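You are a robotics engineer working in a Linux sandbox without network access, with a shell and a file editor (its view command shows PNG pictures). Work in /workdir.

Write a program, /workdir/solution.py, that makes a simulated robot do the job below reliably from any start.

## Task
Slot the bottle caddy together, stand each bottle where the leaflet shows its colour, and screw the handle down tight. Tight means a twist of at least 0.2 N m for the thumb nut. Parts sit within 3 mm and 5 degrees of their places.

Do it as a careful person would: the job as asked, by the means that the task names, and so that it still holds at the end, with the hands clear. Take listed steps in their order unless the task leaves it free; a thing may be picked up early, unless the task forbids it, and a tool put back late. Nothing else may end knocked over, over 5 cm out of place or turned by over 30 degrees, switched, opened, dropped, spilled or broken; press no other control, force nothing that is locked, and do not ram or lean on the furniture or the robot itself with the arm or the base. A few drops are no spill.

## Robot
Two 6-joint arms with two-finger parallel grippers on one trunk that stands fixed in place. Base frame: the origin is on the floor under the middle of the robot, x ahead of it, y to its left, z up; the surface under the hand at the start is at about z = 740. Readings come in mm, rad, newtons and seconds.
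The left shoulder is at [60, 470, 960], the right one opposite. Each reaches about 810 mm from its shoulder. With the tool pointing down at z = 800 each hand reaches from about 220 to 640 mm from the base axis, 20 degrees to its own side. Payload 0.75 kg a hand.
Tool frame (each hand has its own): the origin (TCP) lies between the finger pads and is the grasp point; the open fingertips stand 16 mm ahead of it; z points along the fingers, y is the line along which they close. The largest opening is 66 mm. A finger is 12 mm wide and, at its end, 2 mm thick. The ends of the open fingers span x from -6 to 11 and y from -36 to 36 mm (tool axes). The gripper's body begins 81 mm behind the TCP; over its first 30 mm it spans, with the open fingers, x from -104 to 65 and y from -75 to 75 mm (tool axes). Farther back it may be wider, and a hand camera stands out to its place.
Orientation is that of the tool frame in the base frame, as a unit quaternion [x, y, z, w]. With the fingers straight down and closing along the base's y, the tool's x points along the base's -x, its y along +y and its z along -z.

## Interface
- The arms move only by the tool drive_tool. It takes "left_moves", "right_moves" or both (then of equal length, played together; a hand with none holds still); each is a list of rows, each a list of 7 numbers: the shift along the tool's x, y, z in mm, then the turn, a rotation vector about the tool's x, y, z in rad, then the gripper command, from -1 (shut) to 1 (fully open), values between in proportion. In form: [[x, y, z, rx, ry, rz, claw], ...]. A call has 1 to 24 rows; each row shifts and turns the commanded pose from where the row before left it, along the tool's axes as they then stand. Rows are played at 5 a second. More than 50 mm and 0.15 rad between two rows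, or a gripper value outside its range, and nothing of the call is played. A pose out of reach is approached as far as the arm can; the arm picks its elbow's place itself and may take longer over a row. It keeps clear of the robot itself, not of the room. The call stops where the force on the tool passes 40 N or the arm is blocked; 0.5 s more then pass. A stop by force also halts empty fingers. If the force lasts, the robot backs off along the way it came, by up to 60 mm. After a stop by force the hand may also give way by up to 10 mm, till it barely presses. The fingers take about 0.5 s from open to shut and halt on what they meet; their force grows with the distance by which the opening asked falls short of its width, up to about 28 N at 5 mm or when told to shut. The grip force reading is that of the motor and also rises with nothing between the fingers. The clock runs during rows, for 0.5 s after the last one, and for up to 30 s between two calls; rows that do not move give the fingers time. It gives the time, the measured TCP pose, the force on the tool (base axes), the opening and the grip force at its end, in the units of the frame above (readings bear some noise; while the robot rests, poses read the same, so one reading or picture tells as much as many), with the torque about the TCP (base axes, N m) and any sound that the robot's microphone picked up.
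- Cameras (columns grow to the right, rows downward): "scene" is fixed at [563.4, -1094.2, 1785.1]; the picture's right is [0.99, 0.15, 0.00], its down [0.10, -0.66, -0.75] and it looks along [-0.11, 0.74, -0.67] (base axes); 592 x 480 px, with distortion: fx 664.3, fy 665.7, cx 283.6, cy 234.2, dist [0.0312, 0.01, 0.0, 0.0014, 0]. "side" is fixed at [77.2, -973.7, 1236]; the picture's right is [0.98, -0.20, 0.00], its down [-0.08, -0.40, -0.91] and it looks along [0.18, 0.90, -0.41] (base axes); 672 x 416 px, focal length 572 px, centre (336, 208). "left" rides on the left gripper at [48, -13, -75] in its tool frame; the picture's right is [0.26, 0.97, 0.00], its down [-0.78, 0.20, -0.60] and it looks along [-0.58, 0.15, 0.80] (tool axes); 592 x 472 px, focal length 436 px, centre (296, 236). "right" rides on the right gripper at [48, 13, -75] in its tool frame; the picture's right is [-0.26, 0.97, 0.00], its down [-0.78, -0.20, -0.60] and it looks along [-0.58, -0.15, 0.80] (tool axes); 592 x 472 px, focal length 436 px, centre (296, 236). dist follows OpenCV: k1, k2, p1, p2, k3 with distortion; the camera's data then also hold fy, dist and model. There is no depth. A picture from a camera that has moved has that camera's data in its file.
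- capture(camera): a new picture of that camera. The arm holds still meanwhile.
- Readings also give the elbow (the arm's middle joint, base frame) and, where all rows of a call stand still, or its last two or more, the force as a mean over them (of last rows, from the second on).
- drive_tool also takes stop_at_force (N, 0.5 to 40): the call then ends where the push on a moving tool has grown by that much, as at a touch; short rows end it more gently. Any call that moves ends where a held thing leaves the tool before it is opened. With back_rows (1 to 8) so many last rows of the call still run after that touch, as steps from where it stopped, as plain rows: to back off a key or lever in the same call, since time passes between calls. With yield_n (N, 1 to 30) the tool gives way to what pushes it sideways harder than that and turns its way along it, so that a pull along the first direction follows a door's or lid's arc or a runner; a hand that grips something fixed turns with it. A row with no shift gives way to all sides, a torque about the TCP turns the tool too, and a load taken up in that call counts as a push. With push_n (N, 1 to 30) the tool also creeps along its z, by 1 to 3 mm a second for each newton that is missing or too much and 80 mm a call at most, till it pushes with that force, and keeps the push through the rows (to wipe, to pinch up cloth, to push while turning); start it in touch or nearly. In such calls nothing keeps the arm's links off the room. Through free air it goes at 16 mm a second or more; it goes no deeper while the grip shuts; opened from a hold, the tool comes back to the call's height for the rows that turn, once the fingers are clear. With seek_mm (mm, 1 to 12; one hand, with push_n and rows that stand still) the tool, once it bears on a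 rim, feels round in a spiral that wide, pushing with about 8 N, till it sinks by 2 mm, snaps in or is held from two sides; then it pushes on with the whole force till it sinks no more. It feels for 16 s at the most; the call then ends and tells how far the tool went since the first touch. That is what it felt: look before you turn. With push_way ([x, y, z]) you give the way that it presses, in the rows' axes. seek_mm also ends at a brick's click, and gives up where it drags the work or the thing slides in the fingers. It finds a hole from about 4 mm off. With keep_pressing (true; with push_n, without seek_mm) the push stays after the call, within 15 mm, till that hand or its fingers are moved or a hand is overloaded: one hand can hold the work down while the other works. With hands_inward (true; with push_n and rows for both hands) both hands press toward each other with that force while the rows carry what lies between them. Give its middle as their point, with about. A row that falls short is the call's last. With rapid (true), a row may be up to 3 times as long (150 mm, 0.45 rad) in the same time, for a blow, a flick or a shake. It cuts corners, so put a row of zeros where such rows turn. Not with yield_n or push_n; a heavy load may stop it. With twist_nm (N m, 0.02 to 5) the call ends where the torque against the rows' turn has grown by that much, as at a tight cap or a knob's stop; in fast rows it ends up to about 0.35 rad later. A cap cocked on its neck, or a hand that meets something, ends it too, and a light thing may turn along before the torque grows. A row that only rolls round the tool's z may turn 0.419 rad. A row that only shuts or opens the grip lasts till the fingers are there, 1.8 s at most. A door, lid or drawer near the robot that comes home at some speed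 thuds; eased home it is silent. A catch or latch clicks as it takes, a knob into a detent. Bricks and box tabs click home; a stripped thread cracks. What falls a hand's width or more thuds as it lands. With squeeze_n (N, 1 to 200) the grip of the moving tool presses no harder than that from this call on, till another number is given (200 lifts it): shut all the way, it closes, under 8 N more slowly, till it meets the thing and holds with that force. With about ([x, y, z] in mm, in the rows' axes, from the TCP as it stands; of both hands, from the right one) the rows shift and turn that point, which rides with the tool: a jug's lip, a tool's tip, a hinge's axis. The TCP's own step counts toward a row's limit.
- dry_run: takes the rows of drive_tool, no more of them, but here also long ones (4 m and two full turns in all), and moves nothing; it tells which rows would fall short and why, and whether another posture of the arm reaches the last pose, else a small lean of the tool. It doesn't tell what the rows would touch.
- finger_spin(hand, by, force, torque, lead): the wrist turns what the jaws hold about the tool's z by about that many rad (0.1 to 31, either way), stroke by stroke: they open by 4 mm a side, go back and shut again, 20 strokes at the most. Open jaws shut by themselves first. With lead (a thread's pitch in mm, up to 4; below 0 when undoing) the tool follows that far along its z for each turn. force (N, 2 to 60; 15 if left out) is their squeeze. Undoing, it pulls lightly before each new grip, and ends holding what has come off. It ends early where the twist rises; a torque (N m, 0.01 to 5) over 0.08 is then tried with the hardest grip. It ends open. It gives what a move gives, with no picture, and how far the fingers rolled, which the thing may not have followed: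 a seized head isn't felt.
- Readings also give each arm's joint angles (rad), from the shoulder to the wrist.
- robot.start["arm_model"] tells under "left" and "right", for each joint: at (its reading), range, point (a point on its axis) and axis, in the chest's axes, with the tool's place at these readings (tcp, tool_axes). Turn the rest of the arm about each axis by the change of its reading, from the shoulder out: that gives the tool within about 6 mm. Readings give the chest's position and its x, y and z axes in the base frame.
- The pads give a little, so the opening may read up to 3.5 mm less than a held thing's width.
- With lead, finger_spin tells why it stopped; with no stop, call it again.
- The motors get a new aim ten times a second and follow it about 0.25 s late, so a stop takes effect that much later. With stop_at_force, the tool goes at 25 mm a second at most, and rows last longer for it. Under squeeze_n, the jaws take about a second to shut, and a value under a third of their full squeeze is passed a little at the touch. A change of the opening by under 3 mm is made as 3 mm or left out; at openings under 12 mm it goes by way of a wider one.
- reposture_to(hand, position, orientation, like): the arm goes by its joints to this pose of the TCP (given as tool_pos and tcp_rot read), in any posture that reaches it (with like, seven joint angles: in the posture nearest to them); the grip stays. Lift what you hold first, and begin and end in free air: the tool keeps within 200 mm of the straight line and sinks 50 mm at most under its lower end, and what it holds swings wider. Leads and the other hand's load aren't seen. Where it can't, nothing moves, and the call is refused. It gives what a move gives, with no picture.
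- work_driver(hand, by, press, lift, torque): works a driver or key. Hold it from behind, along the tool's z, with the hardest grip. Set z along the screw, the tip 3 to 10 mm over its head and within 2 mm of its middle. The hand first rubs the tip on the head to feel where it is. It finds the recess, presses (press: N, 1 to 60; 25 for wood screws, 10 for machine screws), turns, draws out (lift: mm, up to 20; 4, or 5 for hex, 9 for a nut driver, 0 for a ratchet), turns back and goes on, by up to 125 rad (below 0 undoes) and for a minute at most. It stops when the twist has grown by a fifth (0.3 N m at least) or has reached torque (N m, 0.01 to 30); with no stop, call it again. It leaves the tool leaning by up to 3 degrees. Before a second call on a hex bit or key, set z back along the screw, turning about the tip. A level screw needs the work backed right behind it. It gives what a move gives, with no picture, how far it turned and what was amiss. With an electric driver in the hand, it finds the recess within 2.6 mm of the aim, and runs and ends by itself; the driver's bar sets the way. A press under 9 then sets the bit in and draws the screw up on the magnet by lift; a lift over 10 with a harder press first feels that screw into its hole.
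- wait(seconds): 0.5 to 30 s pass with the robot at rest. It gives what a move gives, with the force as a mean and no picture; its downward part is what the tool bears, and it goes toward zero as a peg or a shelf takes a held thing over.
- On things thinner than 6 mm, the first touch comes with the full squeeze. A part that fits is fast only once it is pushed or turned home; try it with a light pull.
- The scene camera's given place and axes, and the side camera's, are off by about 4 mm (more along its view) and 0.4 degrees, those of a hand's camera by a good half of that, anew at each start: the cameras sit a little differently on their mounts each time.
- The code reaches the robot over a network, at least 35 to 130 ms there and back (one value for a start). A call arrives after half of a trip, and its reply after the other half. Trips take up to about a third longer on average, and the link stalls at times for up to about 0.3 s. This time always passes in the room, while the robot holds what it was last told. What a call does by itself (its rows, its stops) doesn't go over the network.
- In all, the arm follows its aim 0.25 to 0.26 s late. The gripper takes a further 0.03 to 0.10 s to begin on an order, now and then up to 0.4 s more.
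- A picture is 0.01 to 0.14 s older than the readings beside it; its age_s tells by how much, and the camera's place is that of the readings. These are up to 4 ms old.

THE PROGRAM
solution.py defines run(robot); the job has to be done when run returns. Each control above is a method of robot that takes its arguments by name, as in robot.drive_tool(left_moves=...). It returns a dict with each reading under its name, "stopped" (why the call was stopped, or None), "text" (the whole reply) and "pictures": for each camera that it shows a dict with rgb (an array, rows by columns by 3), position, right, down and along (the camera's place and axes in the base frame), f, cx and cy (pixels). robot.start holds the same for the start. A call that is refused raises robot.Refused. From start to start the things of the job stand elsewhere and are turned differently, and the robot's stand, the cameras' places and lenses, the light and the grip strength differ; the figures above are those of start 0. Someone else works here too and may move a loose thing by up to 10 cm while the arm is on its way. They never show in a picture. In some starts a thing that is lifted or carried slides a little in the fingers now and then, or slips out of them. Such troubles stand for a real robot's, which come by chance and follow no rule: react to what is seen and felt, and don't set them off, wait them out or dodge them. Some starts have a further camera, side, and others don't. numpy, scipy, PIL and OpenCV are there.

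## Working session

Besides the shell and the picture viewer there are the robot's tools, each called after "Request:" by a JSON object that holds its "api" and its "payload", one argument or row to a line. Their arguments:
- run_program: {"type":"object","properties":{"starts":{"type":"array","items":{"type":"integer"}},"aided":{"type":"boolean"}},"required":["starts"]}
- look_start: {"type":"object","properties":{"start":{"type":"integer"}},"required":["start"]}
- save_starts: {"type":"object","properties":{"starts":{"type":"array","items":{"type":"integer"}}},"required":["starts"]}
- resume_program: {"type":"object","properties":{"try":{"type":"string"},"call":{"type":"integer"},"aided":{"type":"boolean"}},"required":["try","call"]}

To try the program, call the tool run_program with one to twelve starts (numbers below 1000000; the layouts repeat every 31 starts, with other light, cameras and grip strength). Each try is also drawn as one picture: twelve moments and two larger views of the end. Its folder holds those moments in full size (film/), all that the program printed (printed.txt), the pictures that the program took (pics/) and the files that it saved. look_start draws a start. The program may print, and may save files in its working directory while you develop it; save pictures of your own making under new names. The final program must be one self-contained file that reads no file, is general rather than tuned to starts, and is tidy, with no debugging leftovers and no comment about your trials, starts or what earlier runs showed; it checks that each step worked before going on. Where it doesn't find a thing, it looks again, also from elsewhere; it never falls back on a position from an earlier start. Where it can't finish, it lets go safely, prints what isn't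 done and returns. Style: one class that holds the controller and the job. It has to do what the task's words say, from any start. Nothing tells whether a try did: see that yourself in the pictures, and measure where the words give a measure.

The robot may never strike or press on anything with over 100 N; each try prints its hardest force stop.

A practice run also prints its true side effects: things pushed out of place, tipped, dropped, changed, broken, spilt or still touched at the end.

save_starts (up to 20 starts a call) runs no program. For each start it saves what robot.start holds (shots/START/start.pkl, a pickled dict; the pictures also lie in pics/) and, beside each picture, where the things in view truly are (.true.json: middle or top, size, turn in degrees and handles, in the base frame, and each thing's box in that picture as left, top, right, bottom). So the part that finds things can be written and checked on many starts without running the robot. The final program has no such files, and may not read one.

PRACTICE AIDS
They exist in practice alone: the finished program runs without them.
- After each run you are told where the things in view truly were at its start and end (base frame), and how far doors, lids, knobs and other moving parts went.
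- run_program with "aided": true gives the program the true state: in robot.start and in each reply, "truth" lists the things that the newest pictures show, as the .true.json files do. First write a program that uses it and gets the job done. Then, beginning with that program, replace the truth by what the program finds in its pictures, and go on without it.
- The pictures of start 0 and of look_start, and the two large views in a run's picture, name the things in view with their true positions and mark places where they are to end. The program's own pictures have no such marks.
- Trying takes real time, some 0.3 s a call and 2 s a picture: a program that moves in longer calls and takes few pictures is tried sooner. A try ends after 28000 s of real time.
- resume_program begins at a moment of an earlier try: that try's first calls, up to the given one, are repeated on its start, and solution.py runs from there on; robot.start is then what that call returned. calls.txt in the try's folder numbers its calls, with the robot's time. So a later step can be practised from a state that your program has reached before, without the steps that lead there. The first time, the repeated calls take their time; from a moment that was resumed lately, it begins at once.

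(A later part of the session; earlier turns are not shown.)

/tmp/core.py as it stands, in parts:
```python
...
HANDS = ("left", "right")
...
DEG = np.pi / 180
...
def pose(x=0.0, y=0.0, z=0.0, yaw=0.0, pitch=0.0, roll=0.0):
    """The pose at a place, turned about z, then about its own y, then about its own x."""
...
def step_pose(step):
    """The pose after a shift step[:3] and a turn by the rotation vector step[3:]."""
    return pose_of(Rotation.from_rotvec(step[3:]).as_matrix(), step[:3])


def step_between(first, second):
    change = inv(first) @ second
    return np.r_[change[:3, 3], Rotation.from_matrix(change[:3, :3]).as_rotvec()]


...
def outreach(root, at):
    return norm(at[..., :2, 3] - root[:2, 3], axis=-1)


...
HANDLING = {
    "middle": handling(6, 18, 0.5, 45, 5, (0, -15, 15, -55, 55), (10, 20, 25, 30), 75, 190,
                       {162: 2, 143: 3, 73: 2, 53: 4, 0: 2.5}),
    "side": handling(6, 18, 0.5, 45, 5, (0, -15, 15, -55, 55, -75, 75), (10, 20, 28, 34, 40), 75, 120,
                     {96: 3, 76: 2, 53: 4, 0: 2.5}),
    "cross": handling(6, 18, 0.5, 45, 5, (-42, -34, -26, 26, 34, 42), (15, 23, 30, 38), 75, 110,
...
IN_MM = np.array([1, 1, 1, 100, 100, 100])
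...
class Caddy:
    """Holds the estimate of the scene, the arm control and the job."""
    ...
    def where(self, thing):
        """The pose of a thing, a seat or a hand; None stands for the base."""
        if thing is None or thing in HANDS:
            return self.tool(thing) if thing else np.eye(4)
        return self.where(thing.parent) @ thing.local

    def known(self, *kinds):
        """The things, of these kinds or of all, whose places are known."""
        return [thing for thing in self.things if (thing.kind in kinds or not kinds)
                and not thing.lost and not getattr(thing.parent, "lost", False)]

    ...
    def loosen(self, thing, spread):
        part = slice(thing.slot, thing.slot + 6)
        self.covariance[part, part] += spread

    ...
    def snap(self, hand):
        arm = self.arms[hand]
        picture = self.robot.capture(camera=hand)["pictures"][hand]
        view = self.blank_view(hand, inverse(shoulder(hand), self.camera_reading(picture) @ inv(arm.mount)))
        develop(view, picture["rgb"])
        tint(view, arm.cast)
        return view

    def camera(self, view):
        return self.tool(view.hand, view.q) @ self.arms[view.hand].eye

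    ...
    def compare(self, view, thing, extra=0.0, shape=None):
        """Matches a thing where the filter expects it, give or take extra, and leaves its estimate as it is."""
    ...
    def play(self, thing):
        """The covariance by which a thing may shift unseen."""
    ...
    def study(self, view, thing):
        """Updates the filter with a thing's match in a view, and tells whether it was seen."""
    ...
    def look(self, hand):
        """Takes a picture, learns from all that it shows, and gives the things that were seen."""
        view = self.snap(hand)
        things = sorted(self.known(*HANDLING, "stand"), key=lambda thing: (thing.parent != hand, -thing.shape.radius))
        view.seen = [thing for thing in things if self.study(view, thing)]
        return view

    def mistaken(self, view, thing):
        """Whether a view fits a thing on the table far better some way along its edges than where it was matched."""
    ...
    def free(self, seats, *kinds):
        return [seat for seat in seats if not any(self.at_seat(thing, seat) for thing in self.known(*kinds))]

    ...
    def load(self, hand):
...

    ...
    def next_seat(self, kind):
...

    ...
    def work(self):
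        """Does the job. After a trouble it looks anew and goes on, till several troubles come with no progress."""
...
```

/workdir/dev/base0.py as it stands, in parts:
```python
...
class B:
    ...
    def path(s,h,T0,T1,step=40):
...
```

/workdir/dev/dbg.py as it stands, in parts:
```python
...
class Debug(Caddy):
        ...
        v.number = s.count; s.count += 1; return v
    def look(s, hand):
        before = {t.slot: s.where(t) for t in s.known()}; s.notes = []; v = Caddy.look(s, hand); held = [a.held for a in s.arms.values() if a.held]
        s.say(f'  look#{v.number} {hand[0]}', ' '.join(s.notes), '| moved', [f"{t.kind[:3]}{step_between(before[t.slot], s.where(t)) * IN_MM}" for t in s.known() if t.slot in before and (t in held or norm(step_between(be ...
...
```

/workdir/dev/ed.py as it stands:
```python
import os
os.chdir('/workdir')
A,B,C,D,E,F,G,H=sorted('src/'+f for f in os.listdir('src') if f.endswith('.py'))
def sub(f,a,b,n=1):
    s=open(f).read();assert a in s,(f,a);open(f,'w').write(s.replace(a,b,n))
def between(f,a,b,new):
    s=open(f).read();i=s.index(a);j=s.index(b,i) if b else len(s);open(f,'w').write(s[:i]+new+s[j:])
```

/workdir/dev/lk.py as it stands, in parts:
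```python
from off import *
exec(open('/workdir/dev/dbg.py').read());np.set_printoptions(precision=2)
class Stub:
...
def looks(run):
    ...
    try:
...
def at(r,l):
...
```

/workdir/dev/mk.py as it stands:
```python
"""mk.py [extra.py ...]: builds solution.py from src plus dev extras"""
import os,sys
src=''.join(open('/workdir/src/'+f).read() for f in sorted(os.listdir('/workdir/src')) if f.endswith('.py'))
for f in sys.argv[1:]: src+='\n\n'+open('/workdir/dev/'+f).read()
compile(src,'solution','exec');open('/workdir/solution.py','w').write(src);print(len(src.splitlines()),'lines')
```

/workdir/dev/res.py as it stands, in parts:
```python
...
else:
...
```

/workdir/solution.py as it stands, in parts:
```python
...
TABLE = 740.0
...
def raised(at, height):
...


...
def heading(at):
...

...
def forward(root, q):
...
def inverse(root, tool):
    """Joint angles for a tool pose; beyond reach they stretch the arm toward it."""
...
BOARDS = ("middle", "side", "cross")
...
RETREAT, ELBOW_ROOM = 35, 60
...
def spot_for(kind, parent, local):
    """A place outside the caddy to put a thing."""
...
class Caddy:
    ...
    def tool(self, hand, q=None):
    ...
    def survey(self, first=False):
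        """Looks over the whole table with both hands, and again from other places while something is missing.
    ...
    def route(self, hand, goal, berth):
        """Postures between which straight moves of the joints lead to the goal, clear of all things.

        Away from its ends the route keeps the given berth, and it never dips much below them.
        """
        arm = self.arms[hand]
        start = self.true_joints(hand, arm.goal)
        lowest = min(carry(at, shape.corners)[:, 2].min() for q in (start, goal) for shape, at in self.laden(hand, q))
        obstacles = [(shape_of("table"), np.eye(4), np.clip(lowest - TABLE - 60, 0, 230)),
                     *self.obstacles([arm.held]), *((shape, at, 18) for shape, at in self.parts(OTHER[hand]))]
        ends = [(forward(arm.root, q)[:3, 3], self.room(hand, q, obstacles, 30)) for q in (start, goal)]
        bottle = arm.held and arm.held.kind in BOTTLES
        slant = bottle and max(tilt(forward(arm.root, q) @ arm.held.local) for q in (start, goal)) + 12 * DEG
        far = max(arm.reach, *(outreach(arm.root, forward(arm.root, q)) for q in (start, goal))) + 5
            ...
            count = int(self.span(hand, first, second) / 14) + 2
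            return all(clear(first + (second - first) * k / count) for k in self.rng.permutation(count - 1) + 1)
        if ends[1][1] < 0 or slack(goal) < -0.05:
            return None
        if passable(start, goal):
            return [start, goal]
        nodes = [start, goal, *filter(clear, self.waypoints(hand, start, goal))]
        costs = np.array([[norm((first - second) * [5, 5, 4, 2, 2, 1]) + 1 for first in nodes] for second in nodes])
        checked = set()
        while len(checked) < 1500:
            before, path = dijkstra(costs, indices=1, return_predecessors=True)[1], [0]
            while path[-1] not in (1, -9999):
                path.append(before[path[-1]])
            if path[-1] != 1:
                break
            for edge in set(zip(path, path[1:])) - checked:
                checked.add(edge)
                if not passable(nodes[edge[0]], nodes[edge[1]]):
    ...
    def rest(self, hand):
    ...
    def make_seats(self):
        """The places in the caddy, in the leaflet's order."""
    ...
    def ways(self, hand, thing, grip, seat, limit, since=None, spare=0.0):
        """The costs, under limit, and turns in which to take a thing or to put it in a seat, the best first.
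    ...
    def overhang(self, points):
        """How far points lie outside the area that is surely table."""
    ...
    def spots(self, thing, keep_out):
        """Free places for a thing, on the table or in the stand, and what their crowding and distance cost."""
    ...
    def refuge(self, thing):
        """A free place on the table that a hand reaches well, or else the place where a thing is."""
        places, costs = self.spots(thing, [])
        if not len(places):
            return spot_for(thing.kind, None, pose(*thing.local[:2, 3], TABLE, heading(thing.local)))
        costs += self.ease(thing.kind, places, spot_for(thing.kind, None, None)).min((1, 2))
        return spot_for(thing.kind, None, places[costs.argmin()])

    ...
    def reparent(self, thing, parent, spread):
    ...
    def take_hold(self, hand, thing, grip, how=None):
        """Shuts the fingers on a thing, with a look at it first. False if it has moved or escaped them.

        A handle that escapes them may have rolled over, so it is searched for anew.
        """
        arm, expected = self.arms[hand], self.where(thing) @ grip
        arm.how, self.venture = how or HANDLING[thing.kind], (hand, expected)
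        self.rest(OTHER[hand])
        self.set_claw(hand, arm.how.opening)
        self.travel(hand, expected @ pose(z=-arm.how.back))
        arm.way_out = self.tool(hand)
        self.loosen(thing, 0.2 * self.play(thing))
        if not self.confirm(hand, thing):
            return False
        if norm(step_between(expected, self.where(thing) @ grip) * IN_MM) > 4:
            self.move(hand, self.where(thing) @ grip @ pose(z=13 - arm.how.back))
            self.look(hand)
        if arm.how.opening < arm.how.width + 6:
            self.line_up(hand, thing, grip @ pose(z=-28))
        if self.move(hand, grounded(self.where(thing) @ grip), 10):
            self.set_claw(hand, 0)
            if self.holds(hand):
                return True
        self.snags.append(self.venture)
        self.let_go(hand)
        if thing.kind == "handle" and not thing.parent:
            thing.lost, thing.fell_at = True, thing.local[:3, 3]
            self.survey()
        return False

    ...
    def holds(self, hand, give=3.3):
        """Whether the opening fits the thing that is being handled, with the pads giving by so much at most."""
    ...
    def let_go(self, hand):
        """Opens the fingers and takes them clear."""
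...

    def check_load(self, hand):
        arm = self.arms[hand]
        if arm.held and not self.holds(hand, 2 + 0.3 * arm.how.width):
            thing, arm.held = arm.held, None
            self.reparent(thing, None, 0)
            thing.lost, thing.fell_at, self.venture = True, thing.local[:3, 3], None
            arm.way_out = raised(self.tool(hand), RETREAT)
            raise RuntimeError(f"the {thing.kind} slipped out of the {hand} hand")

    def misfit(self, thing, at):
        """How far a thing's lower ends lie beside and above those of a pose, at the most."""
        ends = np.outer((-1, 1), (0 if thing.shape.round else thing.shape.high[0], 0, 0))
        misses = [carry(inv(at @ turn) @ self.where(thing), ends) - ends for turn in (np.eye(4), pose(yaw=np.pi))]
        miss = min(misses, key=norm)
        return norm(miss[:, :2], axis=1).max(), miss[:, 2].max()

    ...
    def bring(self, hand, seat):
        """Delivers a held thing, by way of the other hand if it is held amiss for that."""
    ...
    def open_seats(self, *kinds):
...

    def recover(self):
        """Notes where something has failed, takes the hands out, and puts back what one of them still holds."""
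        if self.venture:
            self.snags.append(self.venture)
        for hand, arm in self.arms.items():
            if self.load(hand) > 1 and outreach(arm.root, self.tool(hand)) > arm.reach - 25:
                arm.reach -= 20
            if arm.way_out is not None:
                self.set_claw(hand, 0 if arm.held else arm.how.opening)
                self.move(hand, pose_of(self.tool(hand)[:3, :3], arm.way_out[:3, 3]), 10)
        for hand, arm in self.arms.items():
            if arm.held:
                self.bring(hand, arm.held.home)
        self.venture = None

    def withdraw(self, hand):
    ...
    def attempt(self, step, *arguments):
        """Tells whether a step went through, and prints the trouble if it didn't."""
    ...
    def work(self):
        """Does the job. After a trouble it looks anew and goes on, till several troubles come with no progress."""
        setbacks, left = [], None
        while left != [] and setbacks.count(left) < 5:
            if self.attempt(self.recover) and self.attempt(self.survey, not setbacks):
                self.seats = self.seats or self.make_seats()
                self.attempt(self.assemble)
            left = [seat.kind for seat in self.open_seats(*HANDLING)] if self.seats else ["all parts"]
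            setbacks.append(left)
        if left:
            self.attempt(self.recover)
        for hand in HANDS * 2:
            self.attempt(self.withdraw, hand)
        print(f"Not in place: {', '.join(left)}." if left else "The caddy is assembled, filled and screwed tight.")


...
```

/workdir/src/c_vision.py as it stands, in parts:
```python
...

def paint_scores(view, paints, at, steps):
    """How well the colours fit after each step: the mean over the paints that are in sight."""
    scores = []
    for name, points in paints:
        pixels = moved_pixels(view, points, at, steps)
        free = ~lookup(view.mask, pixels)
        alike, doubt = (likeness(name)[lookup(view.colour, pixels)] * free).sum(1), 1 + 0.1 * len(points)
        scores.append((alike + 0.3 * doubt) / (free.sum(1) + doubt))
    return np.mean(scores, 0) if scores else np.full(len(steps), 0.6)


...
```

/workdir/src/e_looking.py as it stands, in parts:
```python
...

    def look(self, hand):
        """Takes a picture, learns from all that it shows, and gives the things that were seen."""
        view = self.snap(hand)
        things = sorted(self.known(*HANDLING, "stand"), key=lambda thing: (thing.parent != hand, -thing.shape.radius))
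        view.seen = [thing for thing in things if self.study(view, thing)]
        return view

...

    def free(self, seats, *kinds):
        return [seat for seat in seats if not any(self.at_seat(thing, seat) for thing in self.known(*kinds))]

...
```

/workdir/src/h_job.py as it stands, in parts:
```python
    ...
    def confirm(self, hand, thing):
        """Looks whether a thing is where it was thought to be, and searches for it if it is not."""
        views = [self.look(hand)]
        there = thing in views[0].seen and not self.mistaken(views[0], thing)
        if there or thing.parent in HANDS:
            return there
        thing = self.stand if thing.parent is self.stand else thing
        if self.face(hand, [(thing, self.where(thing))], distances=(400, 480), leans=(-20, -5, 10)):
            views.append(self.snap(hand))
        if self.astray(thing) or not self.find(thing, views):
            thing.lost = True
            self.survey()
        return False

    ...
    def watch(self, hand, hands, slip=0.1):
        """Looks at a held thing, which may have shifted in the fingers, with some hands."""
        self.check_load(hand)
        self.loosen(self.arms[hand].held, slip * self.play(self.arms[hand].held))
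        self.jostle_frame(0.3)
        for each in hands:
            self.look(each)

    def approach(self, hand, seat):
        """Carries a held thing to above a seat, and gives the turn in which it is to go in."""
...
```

```bash
cd /workdir && cat > dev/sl3.py <<'E'
from lk import *
P=pickle.load(open('pregrip.pkl','rb'));part=int(sys.argv[1]);rng=np.random.default_rng(part)
for run,k,start,l in P[part::2]:
    r=Stub();r.start=start
    def go(shift):
        c=at(r,l);t=c.known(k)[0];t.local=t.local@shift;c.loosen(t,0.2*c.play(t))
        v=c.snap(l['hand']);seen=c.study(v,t);t0=time.time();m=seen and c.mistaken(v,t)
        return seen,m,inv(c.camera(v))@c.where(t),time.time()-t0,c.astray(t),c.compare(v,t)
    seen,m,ref,dt,astray,x=go(np.eye(4));n=collections.Counter();bad=[]
    for i in range(36):
        ang=rng.choice(4)*np.pi/2+rng.normal()*0.25;d=rng.uniform(15,100);s=pose(d*np.cos(ang),d*np.sin(ang),0,rng.normal()*0.03)
        se,mi,got,_,_,y=go(s);err=norm(step_between(ref,got)*IN_MM)
        key='unseen' if not se else ('right' if err<6 else 'wrong')+('-flag' if mi else '');n[key]+=1
        if key=='wrong': bad.append((step_between(ref,got)[:2].round().tolist(),y and round(y.fit,2)))
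    print(run,k,'astray' if astray else '',seen,m,x and round(x.fit,2),f'{dt:.1f}s',dict(n),bad,flush=True)
E
(timeout 400 dev/py sl3.py 0 > /tmp/o0 2>&1 &) ; timeout 400 dev/py sl3.py 1 > /tmp/o1 2>&1; sleep 5; cat /tmp/o0 /tmp/o1
```

```text
051_start320 handle astray True False 0.93 0.5s {'wrong': 6, 'wrong-flag': 28, 'unseen': 2} [([0.0, -3.0], 0.97), ([67.0, -10.0], 0.66), ([-6.0, 76.0], 0.65), ([53.0, 1.0], 0.82), ([71.0, -9.0], 0.76), ([9.0, -2.0], 0.95)]
051_start320 handle  True False 0.81 0.0s {'wrong': 14, 'unseen': 20, 'right': 2} [([45.0, 0.0], 0.64), ([47.0, 0.0], 0.66), ([-89.0, -0.0], 0.7), ([-79.0, -1.0], 0.55), ([-12.0, -24.0], 0.63), ([-67.0, -1.0], 0.73), ([-15.0, 0.0], 0.72), ([3.0, -27.0], 0.72), ([-20.0, 0.0], 0.71), ([58.0, 0.0], 0.58), ([-82.0, 1.0], 0.63), ([45.0, -24.0], 0.68), ([-34.0, 1.0], 0.77), ([-38.0, -0.0], 0.76)]
065_start338 frame  True False 0.87 1.0s {'unseen': 27, 'right': 9} []
065_start338 frame  True False 0.86 0.7s {'unseen': 33, 'wrong': 1, 'right': 1, 'wrong-flag': 1} [([-0.0, -26.0], 0.46)]
065_start338 frame  True False 0.86 0.9s {'unseen': 34, 'wrong-flag': 1, 'wrong': 1} [([-98.0, -4.0], 0.63)]
065_start338 handle  True False 0.97 0.6s {'unseen': 13, 'wrong-flag': 9, 'wrong': 10, 'right': 4} [([17.0, 2.0], 0.95), ([-94.0, 1.0], 0.81), ([26.0, 0.0], 0.84), ([-85.0, 0.0], 0.85), ([34.0, -0.0], 0.82), ([-8.0, 0.0], 0.98), ([-59.0, 0.0], 0.95), ([-30.0, -0.0], 0.98), ([9.0, 0.0], 0.98), ([21.0, 0.0], 0.91)]
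065_start340 frame  True False 0.89 0.8s {'unseen': 26, 'wrong': 4, 'wrong-flag': 6} [([-12.0, 35.0], 0.54), ([0.0, 47.0], 0.53), ([-5.0, 84.0], 0.61), ([-0.0, 56.0], 0.56)]
065_start340 frame  True False 0.85 1.0s {'unseen': 29, 'wrong': 2, 'wrong-flag': 5} [([-12.0, 79.0], 0.42), ([-80.0, -5.0], 0.45)]
051_start320 handle  True False 0.88 0.0s {'right': 15, 'wrong': 14, 'unseen': 7} [([-47.0, -0.0], 0.68), ([25.0, 0.0], 0.81), ([-26.0, -0.0], 0.73), ([66.0, 0.0], 0.85), ([86.0, -0.0], 0.77), ([31.0, 0.0], 0.82), ([-23.0, 0.0], 0.74), ([6.0, -8.0], 0.88), ([50.0, 0.0], 0.85), ([73.0, 0.0], 0.81), ([-36.0, 0.0], 0.71), ([51.0, 0.0], 0.84), ([-8.0, -0.0], 0.82), ([-21.0, 0.0], 0.75)]
051_start320 handle  True False 0.96 0.7s {'wrong-flag': 16, 'unseen': 8, 'right': 6, 'wrong': 6} [([-87.0, 3.0], 0.77), ([-49.0, 0.0], 0.82), ([-99.0, -2.0], 0.76), ([-16.0, -0.0], 0.87), ([-16.0, 0.0], 0.87), ([-29.0, -0.0], 0.84)]
065_start338 frame  True False 0.81 1.1s {'unseen': 36} []
065_start338 frame  True False 0.8 0.9s {'unseen': 35, 'wrong-flag': 1} []
065_start338 frame  True False 0.82 0.8s {'wrong': 2, 'unseen': 33, 'wrong-flag': 1} [([19.0, 69.0], 0.53), ([18.0, 9.0], 0.57)]
065_start340 frame  True False 0.87 1.0s {'right': 7, 'unseen': 29} []
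065_start340 frame  True False 0.87 0.9s {'right': 7, 'unseen': 22, 'wrong': 1, 'wrong-flag': 6} [([-1.0, -13.0], 0.87)]
065_start340 handle  True False 0.96 0.8s {'unseen': 14, 'wrong-flag': 11, 'wrong': 6, 'right': 5} [([-33.0, -0.0], 0.87), ([-46.0, -0.0], 0.82), ([-33.0, 0.0], 0.83), ([-55.0, 1.0], 0.86), ([-55.0, -0.0], 0.81), ([-35.0, 0.0], 0.86)]
```

```bash
cd /workdir && python - <<'E'
s=open('src/c_vision.py').read()
for n in ('refine','paint_scores'):
    i=s.index(f'def {n}(');j=s.index('\n\n\n',i);print(s[i:j],'\n')
E
grep -n "halo" src/*.py | cut -c1-170
cat > dev/sl4.py <<'E'
from lk import *
P=[p for p in pickle.load(open('pregrip.pkl','rb')) if p[1]=='handle'][3:]
st,L=pickle.load(open('/tmp/h338.pkl','rb'));P+=[('held','handle',st,L[6]),('other','handle',st,L[7])]
for run,k,start,l in P:
    r=Stub();r.start=start;c=at(r,l);t=c.known(k)[0];c.loosen(t,0.2*c.play(t));v=c.look(l['hand']);base=t.local;o=[]
    for s in (-100,-70,-50,-30,-20,-10,0,10,20,30,50,70,100):
        t.local=base@pose(s);x=c.compare(v,t);o.append(f'{s}:{x.fit*100:.0f}/{x.colour*100:.0f}/{x.count}/i{x.information[0,0]:.1f}')
    print(run,' '.join(o))
E
dev/py sl4.py
```

```text
def refine(view, sampler, at, spread, step):
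    """Draws a pose onto the edges near it. Gives the step, what the picture says of it, and the fit."""
    prior = inv(spread)
    for span in (3, 2.5, 2, 2):
        if span != 2.5:
            points, normals = sampler(at @ step_pose(step))
        if len(points) < 12:
            return None
        pixels, across, _ = in_picture(view, points, normals, at @ step_pose(step))
        offset, trust = nearest_edges(view, pixels, across, span)
        found = pixels + across * offset[:, None]
        blur = np.hypot(1, 0.25 * view.focal / carry(at @ step_pose(step), points)[:, 2])
        for _ in range(3):
            pixels, _, gain = in_picture(view, points, normals, at @ step_pose(step))
            miss, gain = ((found - pixels) * across).sum(1) / blur, gain / blur[:, None]
            weight = trust / (1 + (miss / (0.3 * span)) ** 2)
            information, pull = gain.T @ (gain * weight[:, None]), gain.T @ (weight * miss)
            evidence = pull + information @ step
            step = np.linalg.solve(information + prior, evidence)
    return SimpleNamespace(step=step, information=information, evidence=evidence, fit=weight.mean(), count=len(points),
                           surprise=step @ prior @ step, noise=model_noise(points), points=points) 

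def paint_scores(view, paints, at, steps):
    """How well the colours fit after each step: the mean over the paints that are in sight."""
    scores = []
    for name, points in paints:
        pixels = moved_pixels(view, points, at, steps)
        free = ~lookup(view.mask, pixels)
        alike, doubt = (likeness(name)[lookup(view.colour, pixels)] * free).sum(1), 1 + 0.1 * len(points)
        scores.append((alike + 0.3 * doubt) / (free.sum(1) + doubt))
    return np.mean(scores, 0) if scores else np.full(len(steps), 0.6) 

src/b_shapes.py:72:                           radius=norm(corners - middle, axis=1).max(), paints=[], halo=[], round=not pieces,
src/b_shapes.py:76:def painted(shape, *paints, halo=()):
src/b_shapes.py:78:    shape.halo = halo
src/b_shapes.py:138:    return painted(shape, (BOTTLES[kind], 139, 146), (kind, 80, 115), halo=ring(0, 0, 27, 141, 12))
src/b_shapes.py:149:        halo = np.array(list(product(range(-110, 111, 44), (-30, 30), [7])))
src/b_shapes.py:150:        return painted(solid([box(-124, 124, -12, 12, 0, HANDLE_HEIGHT)], rims=holes), ("wood", 1, 16), halo=halo)
src/b_shapes.py:155:        return painted(shape, ("brass", 5, 15), halo=ring(0, 0, 26, 9, 12))
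src/c_vision.py:267:    if len(shape.halo):
src/c_vision.py:268:        scores -= 0.6 * paint_scores(view, [(paint, carry(rest, shape.halo))], inv(camera), steps)
051_start320 -100:76/91/86/i0.0 -70:80/91/106/i0.0 -50:82/92/118/i0.0 -30:84/92/132/i0.0 -20:84/92/138/i0.0 -10:87/92/144/i1.0 0:97/92/152/i4.1 10:84/88/158/i0.8 20:79/84/164/i0.1 30:76/82/172/i0.0 50:65/76/198/i0.0 70:55/70/223/i0.1 100:48/60/223/i0.5
065_start338 -100:82/91/120/i0.0 -70:90/92/120/i0.0 -50:97/92/119/i0.0 -30:98/90/118/i0.0 -20:97/90/119/i0.0 -10:97/92/117/i0.0 0:97/92/118/i0.0 10:97/92/119/i0.0 20:91/92/126/i0.9 30:84/91/131/i0.0 50:77/92/135/i0.0 70:69/92/127/i0.1 100:63/90/99/i2.9
065_start340 -100:74/80/80/i0.1 -70:79/81/99/i0.4 -50:81/81/113/i0.2 -30:83/81/126/i0.0 -20:83/79/132/i0.2 -10:86/84/139/i1.6 0:96/79/146/i6.1 10:84/74/152/i1.3 20:77/73/159/i0.0 30:74/69/165/i0.0 50:66/67/187/i0.0 70:55/60/218/i0.2 100:46/55/224/i0.1
held -100:62/85/61/i0.0 -70:66/90/71/i0.0 -50:66/85/77/i0.0 -30:69/88/86/i0.0 -20:71/91/87/i0.1 -10:76/91/92/i0.6 0:86/89/97/i2.2 10:74/88/99/i0.8 20:65/78/101/i0.1 30:58/82/113/i1.2 50:46/72/136/i1.0 70:40/70/128/i6.3 100:43/68/105/i2.9
other -100:39/49/187/i1.2 -70:46/59/214/i2.0 -50:55/69/206/i1.0 -30:63/81/197/i0.8 -20:66/87/206/i4.6 -10:69/91/210/i7.6 0:86/92/211/i138.6 10:72/88/204/i0.1 20:79/89/186/i6.2 30:82/92/171/i0.0 50:84/88/161/i0.0 70:79/87/169/i0.1 100:71/85/177/i0.2
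```

```bash
cd /workdir && cat > /tmp/e.py <<'E'
from ed import *
between(E,'    def look(self','    def free(self, seats','''    def slide(self, view, thing):
        """Shifts a thing's estimate along its edges, if its ends then match too: it may have been moved that way."""
        here, local, best, most = self.compare(view, thing), thing.local, np.zeros(6), 0.08
        for way, shift in product(np.eye(6)[:1 + (thing is self.frame)], range(-105, 106, 14) if here else ()):
            thing.local = local @ step_pose(shift * way)
            there = self.compare(view, thing, np.diag(50 * way))
            if there and there.count > here.count / 2:
                firmer = (1 + way @ there.information @ way) / (1 + way @ here.information @ way)
                gain = there.merit - here.merit + 0.05 * np.log(firmer)
                if gain > most and there.merit > here.merit:
                    best, most = (shift + there.step) * way, gain
        thing.local = local @ step_pose(best)
        if best.any():
            self.loosen(thing, self.play(thing))
            self.study(view, thing)

    def look(self, hand, subject=None):
        """Takes a picture, learns from all that it shows, and notes the things that were seen."""
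        view = self.snap(hand)
        things = sorted(self.known(*HANDLING, "stand"), key=lambda thing: (thing.parent != hand, -thing.shape.radius))
        view.seen = [thing for thing in things if self.study(view, thing)]
        if subject in view.seen and subject.kind in ("frame", "handle"):
            self.slide(view, subject)
        return view

''')
between(H,'        views = [self.look(hand)]\n','        thing = self.stand if','''        before, views = self.where(thing), [self.look(hand, thing)]
        there = thing in views[0].seen and outreach(before, self.where(thing)) < 20
        if there or thing.parent in HANDS:
            return there
''')
sub(H,'''        for each in hands:
            self.look(each)

    def approach''','''        for each in hands:
            self.look(each, self.arms[hand].held)

    def approach''')
sub('dev/dbg.py','def look(s, hand):','def look(s, hand, *p):');sub('dev/dbg.py','v = Caddy.look(s, hand);','v = Caddy.look(s, hand, *p);')
E
dev/py /tmp/e.py; python dev/mk.py; cat > dev/sl3.py <<'E'
from lk import *
P=[p for p in pickle.load(open('pregrip.pkl','rb'))][1:];part=int(sys.argv[1]);rng=np.random.default_rng(part)
st,L=pickle.load(open('/tmp/h338.pkl','rb'));P+=[('held','handle',st,L[6]),('other','handle',st,L[7])]
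for run,k,start,l in P[part::2]:
    r=Stub();r.start=start
    def go(shift):
        c=at(r,l);t=c.known(k)[0]
        if t.parent: shift=pose(norm(shift[:2,3])*np.sign(shift[0,3]))
        t.local=t.local@shift;c.loosen(t,0.2*c.play(t));b=c.where(t)
        v=c.snap(l['hand']);seen=c.study(v,t);t0=time.time();seen and c.slide(v,t)
        return seen,outreach(b,c.where(t))>20,inv(c.camera(v))@c.where(t),time.time()-t0,t.parent,c.compare(v,t)
    seen,m,ref,dt,astray,x=go(np.eye(4));n=collections.Counter();bad=[]
    for i in range(36):
        ang=rng.choice(4)*np.pi/2+rng.normal()*0.25;d=rng.uniform(15,100);s=pose(d*np.cos(ang),d*np.sin(ang),0,rng.normal()*0.03)
        se,mi,got,_,_,y=go(s);err=norm(step_between(ref,got)*IN_MM)
        key='unseen' if not se else ('right' if err<6 else 'wrong')+('-flag' if mi else '');n[key]+=1
        if key=='wrong': bad.append((step_between(ref,got)[:2].round().tolist(),y and round(y.fit,2)))
    print(run,k,astray or '',seen,m,x and round(x.fit,2),f'{dt:.1f}s',dict(n),bad,flush=True)
E
(timeout 400 dev/py sl3.py 0 > /tmp/o0 2>&1 &) ; timeout 400 dev/py sl3.py 1 > /tmp/o1 2>&1; sleep 15; cat /tmp/o0 /tmp/o1
```

```text
2592 lines
051_start320 handle left True False 0.88 0.7s {'right': 2, 'wrong-flag': 1, 'right-flag': 33} []
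051_start320 handle  True False 0.96 0.6s {'right-flag': 23, 'wrong-flag': 2, 'unseen': 8, 'right': 2, 'wrong': 1} [([-3.0, -43.0], 0.12)]
065_start338 frame  True False 0.81 1.8s {'unseen': 35, 'right-flag': 1} []
065_start338 frame  True False 0.8 1.4s {'unseen': 33, 'right': 1, 'right-flag': 1, 'wrong': 1} [([18.0, 48.0], 0.58)]
065_start338 frame  True False 0.82 1.5s {'unseen': 33, 'right': 1, 'wrong': 1, 'right-flag': 1} [([13.0, 32.0], 0.44)]
065_start340 frame  True False 0.87 1.9s {'unseen': 29, 'right-flag': 4, 'right': 3} []
065_start340 frame  True False 0.87 2.3s {'unseen': 30, 'right': 3, 'right-flag': 3} []
065_start340 handle  True False 0.96 0.7s {'right-flag': 15, 'unseen': 15, 'right': 5, 'wrong-flag': 1} []
051_start320 handle right True False 0.81 0.7s {'right': 31, 'wrong': 2, 'right-flag': 3} [([-44.0, 0.0], 0.75), ([-30.0, 0.0], 0.75)]
065_start338 frame  True False 0.87 1.9s {'right-flag': 8, 'unseen': 25, 'right': 2, 'wrong': 1} [([-5.0, 3.0], 0.61)]
065_start338 frame  True False 0.86 1.3s {'unseen': 31, 'right-flag': 2, 'wrong': 2, 'right': 1} [([18.0, 77.0], 0.58), ([5.0, 68.0], 0.53)]
065_start338 frame  True False 0.86 1.6s {'unseen': 31, 'wrong': 3, 'right': 2} [([-13.0, 33.0], 0.43), ([-99.0, -7.0], 0.75), ([-1.0, -5.0], 0.83)]
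065_start338 handle  True False 0.97 0.6s {'unseen': 14, 'wrong': 7, 'right-flag': 2, 'wrong-flag': 13} [([-26.0, 0.0], 0.97), ([-25.0, 0.0], 0.96), ([-40.0, -0.0], 0.97), ([9.0, 0.0], 0.97), ([-56.0, 0.0], 0.97), ([-38.0, 0.0], 0.97), ([18.0, -0.0], 0.93)]
065_start340 frame  True False 0.89 1.5s {'unseen': 33, 'right': 1, 'wrong': 2} [([-13.0, 74.0], 0.63), ([-13.0, 66.0], 0.62)]
065_start340 frame  True False 0.85 1.8s {'unseen': 29, 'right-flag': 4, 'right': 1, 'wrong-flag': 2} []
held handle left True False 0.86 0.7s {'right-flag': 7, 'wrong': 17, 'wrong-flag': 11, 'right': 1} [([-27.0, -0.0], 0.76), ([-34.0, 0.0], 0.72), ([55.0, 1.0], 0.51), ([-33.0, -0.0], 0.77), ([69.0, 1.0], 0.55), ([-43.0, -0.0], 0.75), ([22.0, 1.0], 0.76), ([-32.0, -0.0], 0.76), ([20.0, 1.0], 0.83), ([32.0, 1.0], 0.62), ([58.0, 1.0], 0.5), ([-32.0, -0.0], 0.76), ([39.0, 2.0], 0.56), ([34.0, 1.0], 0.6), ([-33.0, -0.0], 0.77), ([-34.0, -0.0], 0.76), ([36.0, 1.0], 0.61)]
```

```bash
cd /workdir && tail -1 /tmp/o1; cat > /tmp/e.py <<'E'
from ed import *
between(E,'    def slide(self','    def look(self','''    def slide(self, view, thing):
        """Shifts a thing's estimate along its edges, if its ends then match too: it may have been moved that way."""
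        local, play = thing.local, self.play(thing) * (4 if thing.parent in HANDS else 1)
        here, best, most = self.compare(view, thing, play), local, 0.08
        for way, shift in product(np.eye(6)[:1 + (thing is self.frame)], range(-105, 106, 14) if here else ()):
            thing.local = local @ step_pose(shift * way)
            there = self.compare(view, thing, play + np.diag(50 * way))
            if there and there.count > here.count / 2 and there.fit > max(here.fit, 0.6):
                firmer = (1 + way @ there.information @ way) / (1 + way @ here.information @ way)
                gain = there.merit - here.merit + 0.05 * np.log(firmer)
                if gain > most and abs(shift + there.step @ way) > 6:
                    best, most = thing.local @ step_pose(there.step), gain
        thing.local = best
        if best is not local:
            self.loosen(thing, play)
            self.study(view, thing)

''')
sub(E,'if subject in view.seen and subject.kind in','if subject and subject.kind in')
E
dev/py /tmp/e.py; python dev/mk.py; cat > dev/sl5.py <<'E'
"""a handle that is gripped off by some way along its length: is that found by the time it is over its seat?"""
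from lk import *
import re
run=sys.argv[1];r,L=looks(run);txt=open(glob.glob(f'/workdir/runs/{run}*/log.txt')[0]).read()
n=int(re.findall(r'TAKE_HOLD \w+ handle\[.*?take_hold -> True.*?look#(\d+)',txt,re.S)[-1])
for d in (0,-60,-40,-25,-12,12,25,40,60):
    c=at(r,L[n]);t=c.known('handle')[0];t.local=t.local@pose(d);o=[]
    for i,slip in zip(range(n,n+5),(0.1,4,0,0.1,0)):
        ref=at(r,L[i+1]);rl=ref.known('handle')[0].local;c.reading=at(r,L[i]).reading
        c.loosen(t,slip*c.play(t));c.look(L[i]['hand'],t);s=step_between(rl,t.local);o.append(f'{s[0]:.0f}/{s[4]/DEG:.0f}')
    print(run,d,o,flush=True)
E
(timeout 400 dev/py sl5.py 065_start338 > /tmp/o0 2>&1 &) ; timeout 400 dev/py sl5.py 065_start340 > /tmp/o1 2>&1; sleep 8; cat /tmp/o0 /tmp/o1
```

```text
held handle left True False 0.86 0.7s {'right-flag': 7, 'wrong': 17, 'wrong-flag': 11, 'right': 1} [([-27.0, -0.0], 0.76), ([-34.0, 0.0], 0.72), ([55.0, 1.0], 0.51), ([-33.0, -0.0], 0.77), ([69.0, 1.0], 0.55), ([-43.0, -0.0], 0.75), ([22.0, 1.0], 0.76), ([-32.0, -0.0], 0.76), ([20.0, 1.0], 0.83), ([32.0, 1.0], 0.62), ([58.0, 1.0], 0.5), ([-32.0, -0.0], 0.76), ([39.0, 2.0], 0.56), ([34.0, 1.0], 0.6), ([-33.0, -0.0], 0.77), ([-34.0, -0.0], 0.76), ([36.0, 1.0], 0.61)]
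2593 lines
065_start338 0 ['0/-0', '-0/-0', '0/-0', '-0/0', '0/-0']
065_start338 -60 ['5/0', '0/-0', '0/-0', '0/-0', '0/-0']
065_start338 -40 ['-39/-2', '-0/0', '-0/0', '-0/0', '-0/0']
065_start338 -25 ['4/0', '0/-0', '0/-0', '0/-0', '0/-0']
065_start338 -12 ['4/0', '0/-0', '0/-0', '0/-0', '0/-0']
065_start338 12 ['11/1', '0/-0', '0/-0', '0/-0', '0/-0']
065_start338 25 ['4/0', '0/-0', '0/-0', '0/-0', '0/-0']
065_start338 40 ['-5/2', '0/0', '-0/0', '-0/0', '-0/0']
065_start338 60 ['-17/3', '1/0', '-0/0', '-1/0', '-1/1']
065_start340 0 ['0/0', '0/-0', '-0/0', '-0/-0', '-0/-0']
065_start340 -60 ['1/0', '0/-0', '0/-0', '-0/-0', '-0/0']
065_start340 -40 ['1/0', '0/-0', '0/-0', '0/-0', '0/-0']
065_start340 -25 ['-0/-0', '-0/-0', '-0/-0', '-0/-0', '-0/-0']
065_start340 -12 ['-12/-0', '-0/0', '-0/-0', '-0/-0', '-0/-0']
065_start340 12 ['11/0', '0/-0', '0/-0', '0/0', '0/0']
065_start340 25 ['2/0', '0/-0', '0/-0', '0/0', '0/0']
065_start340 40 ['1/0', '0/-0', '0/-0', '-0/0', '0/0']
065_start340 60 ['1/0', '0/-0', '-0/-0', '-0/-0', '-0/0']
```

```bash
cd /workdir && cat > /tmp/e.py <<'E'
from ed import *
sub(F,'''        Away from its ends the route keeps the given berth, and it never dips much below them.
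''','''        Away from its ends the route keeps the given berth, and it never dips much below them.
        A load is rather carried over the table than along its edge.
''')
sub(F,'''        checked = set()
''','''        if arm.held:
            costs += (self.overhang(np.array([forward(arm.root, q)[:3, 3] for q in nodes])) + 55).clip(0) / 12
        checked = set()
''')
between(H,'    def check_load(','    def misfit(','''    def lose(self, thing):
        """Notes that a thing has to be searched for, round the place where it was last."""
        self.reparent(thing, None, 0)
        thing.lost, thing.fell_at = True, thing.local[:3, 3]

    def check_load(self, hand):
        arm = self.arms[hand]
        if arm.held and not self.holds(hand, 2 + 0.3 * arm.how.width):
            thing, arm.held, arm.way_out, self.venture = arm.held, None, raised(self.tool(hand), RETREAT), None
            self.lose(thing)
            raise RuntimeError(f"the {thing.kind} slipped out of the {hand} hand")

''')
sub(H,'''            thing.lost, thing.fell_at = True, thing.local[:3, 3]
            self.survey()''','''            self.lose(thing)
            self.survey()''')
sub(H,'''    def recover(self):
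        """Notes where something has failed, takes the hands out, and puts back what one of them still holds."""''','''    def recover(self, anywhere):
        """Notes where something has failed, takes the hands out, and puts what one still holds back, or anywhere."""''')
sub(H,'''                self.bring(hand, arm.held.home)''','''                self.bring(hand, self.refuge(arm.held) if anywhere and arm.held.kind not in BOARDS else arm.held.home)''')
sub(H,'''            self.let_go(hand)
        self.rest(hand)
''','''            self.lose(thing)
            self.let_go(hand)
        self.rest(hand)

    def clear_hands(self):
        for hand in HANDS * 2:
            self.attempt(self.withdraw, hand)
''')
between(H,'        while left != [] and','        print(f"Not in place','''        while left != [] and setbacks.count(left) < 5 and not any(arm.held for arm in self.arms.values()):
            if self.attempt(self.survey, not setbacks):
                self.seats = self.seats or self.make_seats()
                self.attempt(self.assemble)
            left = [seat.kind for seat in self.open_seats(*HANDLING)] if self.seats else ["all parts"]
            setbacks.append(left)
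            if left and not any(self.attempt(self.recover, anywhere) for anywhere in (False, True, True)):
                self.clear_hands()
        self.clear_hands()
''')
sub(G,'''        places, costs = self.spots(thing, [])
        if not len(places):
            return spot_for(thing.kind, None, pose(*thing.local[:2, 3], TABLE, heading(thing.local)))''','''        at, (places, costs) = self.where(thing), self.spots(thing, [])
        if not len(places):
            return spot_for(thing.kind, None, pose(*at[:2, 3], TABLE, heading(at)))''')
E
dev/py /tmp/e.py; python dev/mk.py; awk 'length>120' solution.py; cat > dev/sl6.py <<'E'
"""routes of the recorded deliveries: how near to the edge, how high, how long"""
from lk import *
for run in sys.argv[1:]:
    r=Stub();r.start=pickle.load(open(glob.glob(f'/workdir/runs/065_start338/looks.pkl')[0],'rb'))
    for f in sorted(glob.glob(f'/workdir/runs/{run}/state_*_deliver.bin'),key=lambda f:int(f.split('_')[-2])):
        c=at(r,f);hand=[h for h in HANDS if c.arms[h].held][0];t=c.arms[hand].held;arm=c.arms[hand]
        n=f.split('_')[-2];line=[l for l in open(f'/workdir/runs/{run}/log.txt') if l.startswith(f'[{n}] DELIVER')][0]
        p=np.array(line.split('[')[2].split(']')[0].split(),float);seat=min(c.seats,key=lambda s:norm(c.where(s)[:3,3]-p))
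        if norm(c.where(seat)[:3,3]-p)>3: seat=spot_for(t.kind,None,pose(*p))
        for _,turn in c.ways(hand,t,inv(t.local),seat,60,c.tool(hand),8)[:1]:
            goal=inverse(arm.root,raised(c.where(seat)@turn@inv(t.local),seat.entry));o=[]
            for on in (0,1):
                if not on: c.overhang=lambda p:np.full(len(p),-99.)
                t0=time.time();path=c.route(hand,goal,22) or c.route(hand,goal,10);dt=time.time()-t0
                if not on: del c.overhang
                if not path: o.append(None);continue
                T=np.array([forward(arm.root,a+k*(b-a))[:3,3] for a,b in zip(path,path[1:]) for k in np.linspace(0,1,20)])
                o.append((round(c.overhang(T).max()),round(T[:,2].max()),round(norm(np.diff(T,axis=0),axis=1).sum()),len(path)))
            if o[0]!=o[1] or not o[1] or o[1][0]>-10: print(run,t.kind,o,f'{dt:.0f}s',flush=True)
E
(timeout 500 dev/py sl6.py 065_start338 054_start325 050_start320 > /tmp/o0 2>&1 &) ; timeout 500 dev/py sl6.py 065_start340 040_start219 040_start222 > /tmp/o1 2>&1; sleep 8; cat /tmp/o0 /tmp/o1
```

```text
2603 lines
065_start338 side [(-45, 1022, 452, 3), (-90, 1022, 452, 4)] 0s
065_start338 ginger [(-12, 1093, 414, 3), (-43, 1105, 438, 4)] 0s
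054_start325 side [(-33, 1022, 502, 4), (-59, 1077, 534, 4)] 0s
054_start325 cross [(-20, 1080, 648, 3), (-45, 1145, 685, 3)] 0s
054_start325 ginger [(5, 1149, 507, 3), (-60, 1105, 411, 4)] 0s
050_start320 ginger [(-32, 1022, 441, 3), (-64, 1092, 527, 3)] 0s
050_start320 side [(-41, 1092, 547, 3), (-79, 1022, 444, 4)] 0s
065_start340 cider [(0, 1179, 693, 3), (-41, 1179, 659, 4)] 0s
040_start219 cider [(-19, 1190, 708, 3), (-55, 1174, 712, 3)] 0s
040_start219 cider [(38, 1096, 467, 3), (-57, 1118, 486, 4)] 0s
040_start219 ginger [(-31, 1145, 450, 4), (-55, 1103, 375, 4)] 0s
040_start222 side [(7, 1153, 640, 3), (-15, 1080, 508, 4)] 0s
040_start222 cross [(-20, 1080, 532, 4), (-45, 1053, 446, 4)] 0s
040_start222 ginger [(-7, 1094, 522, 3), (-45, 1094, 539, 4)] 1s
```

```bash
cd /workdir && cat > dev/m_lr.py <<'E'
def GO(c):
    c.approach('left', c.next_seat('handle')); c.recover(True); h = c.known('handle')[0]; print('refuge', c.where(h)[:3, 3].round())
    h.local = h.local @ pose(45)
    fails = [4]
    def lower(hand, seat, *a):
        if fails[0] and seat.kind == 'handle': fails[0] -= 1; raise RuntimeError('forced')
        return Caddy.lower(c, hand, seat, *a)
    c.lower = lower
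    survey = c.survey; n = [0]
    def later(first=False):
        n[0] += 1
        if n[0] > 1: survey()
    c.survey = later
    for seat in c.open_seats('nut'): seat.kind = 'none'
    c.work()
E
ls runs/065_start338/state_60*; python dev/res.py 065_start338 607_deliver dev/m_lr.py
```

```text
runs/065_start338/state_607_deliver.bin
2721 lines
resume 065_start338 call 607
```

Request:
{"api": "resume_program", "payload": {
  "try": "065_start338",
  "call": 607,
  "aided": true
}}

```text
start 338: the program ran to its end; ended at 1301 s after 130 calls; force stops 0; side effects: none; picture: runs/066_start338/film.png
truly, at the start (base frame, mm): caddy frame middle [535.0, 34.0, 834.0], turned 171.0 degrees; side board middle [411.0, 335.0, 779.0], turned -95.0 degrees; side board middle [449.0, 331.0, 779.0], turned -95.0 degrees; middle board middle [487.0, 328.0, 779.0], turned -95.0 degrees; cross board middle [525.0, 325.0, 779.0], turned -95.0 degrees; cross board middle [562.0, 321.0, 779.0], turned -95.0 degrees; bitter stubby bottle middle [228.0, -315.0, 812.0], turned -12.0 degrees; bitter stubby bottle middle [621.0, -213.0, 812.0], turned 37.0 degrees; cider stubby bottle middle [502.0, -177.0, 812.0], turned 24.0 degrees; cider stubby bottle middle [326.0, -84.0, 812.0], turned -95.0 degrees; ginger stubby bottle middle [433.0, -278.0, 812.0], turned 70.0 degrees; ginger stubby bottle middle [318.0, -177.0, 812.0], turned 175.0 degrees; handle bar middle [668.0, 364.0, 747.0], turned 88.0 degrees; thumb nut middle [378.0, 79.0, 747.0], turned 149.0 degrees; thumb nut middle [428.0, -107.0, 747.0], turned -48.0 degrees; board stand middle [487.0, 328.0, 751.0], turned -95.0 degrees
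truly, at the end (base frame, mm): caddy frame middle [323.0, -55.0, 834.0], turned 76.0 degrees; side board middle [389.0, -72.0, 783.0], turned -104.0 degrees; side board middle [257.0, -38.0, 783.0], turned -104.0 degrees; middle board middle [323.0, -55.0, 783.0], turned -104.0 degrees; cross board middle [315.0, -88.0, 783.0], turned 166.0 degrees; cross board middle [331.0, -23.0, 783.0], turned 166.0 degrees; bitter stubby bottle middle [339.0, -129.0, 824.0], turned 49.0 degrees; bitter stubby bottle middle [308.0, 21.0, 824.0], turned 80.0 degrees; cider stubby bottle middle [357.0, -63.0, 824.0], turned 56.0 degrees; cider stubby bottle middle [291.0, -46.0, 824.0], turned -94.0 degrees; ginger stubby bottle middle [373.0, 4.0, 824.0], turned 116.0 degrees; ginger stubby bottle middle [274.0, -113.0, 824.0], turned 116.0 degrees; handle bar middle [324.0, -54.0, 912.0], turned -104.0 degrees; thumb nut middle [559.0, 500.0, 747.0], turned 29.0 degrees; thumb nut middle [457.0, -400.0, 747.0], turned -107.0 degrees; board stand middle [486.0, 328.0, 751.0], turned -95.0 degrees
refuge [ 482. -180.  740.]
Trouble: forced
Trouble: forced
Trouble: forced
Trouble: forced
The caddy is assembled, filled and screwed tight.
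bottles -0.0,-0.4|1.0,-0.8  -0.4,-1.2|0.5,-0.9  1.1,-0.1|2.1,-1.1  0.0,0.6|0.1,0.6  -0.4,-0.5|-0.1,-0.5  0.7,0.8|1.3,-0.2 twists []
calls 737 looks 46 cpu 73
```

```bash
cd /workdir && python dev/mk.py && cp solution.py dev/solution_v10.py && rm -rf dev/src_bak10 && cp -r src dev/src_bak10 && python /tmp/unused.py; md5sum solution.py; grep -n "pickle\|open(\|truth" solution.py; python -m pyflakes solution.py 2>/dev/null; free -m | head -2
```

```text
2603 lines
unused local handling width
unused local handling back
unused local handling weight
unused local handling stops
unused local handling axial
unused local handling opening
unused local handling depth
unused local handling pinch
unused local handling entry
unused local handling relay
unused local handling shifts
unused local handling leans
unused local handling lift
unused func run
unused func __init__
attrs never read set()
Counter({115: 54, 120: 8})
04c114fb5848c7f1552e97886e00c2c1  solution.py
               total        used        free      shared  buff/cache   available
Mem:            3983         271        3763          13         144        3711
```

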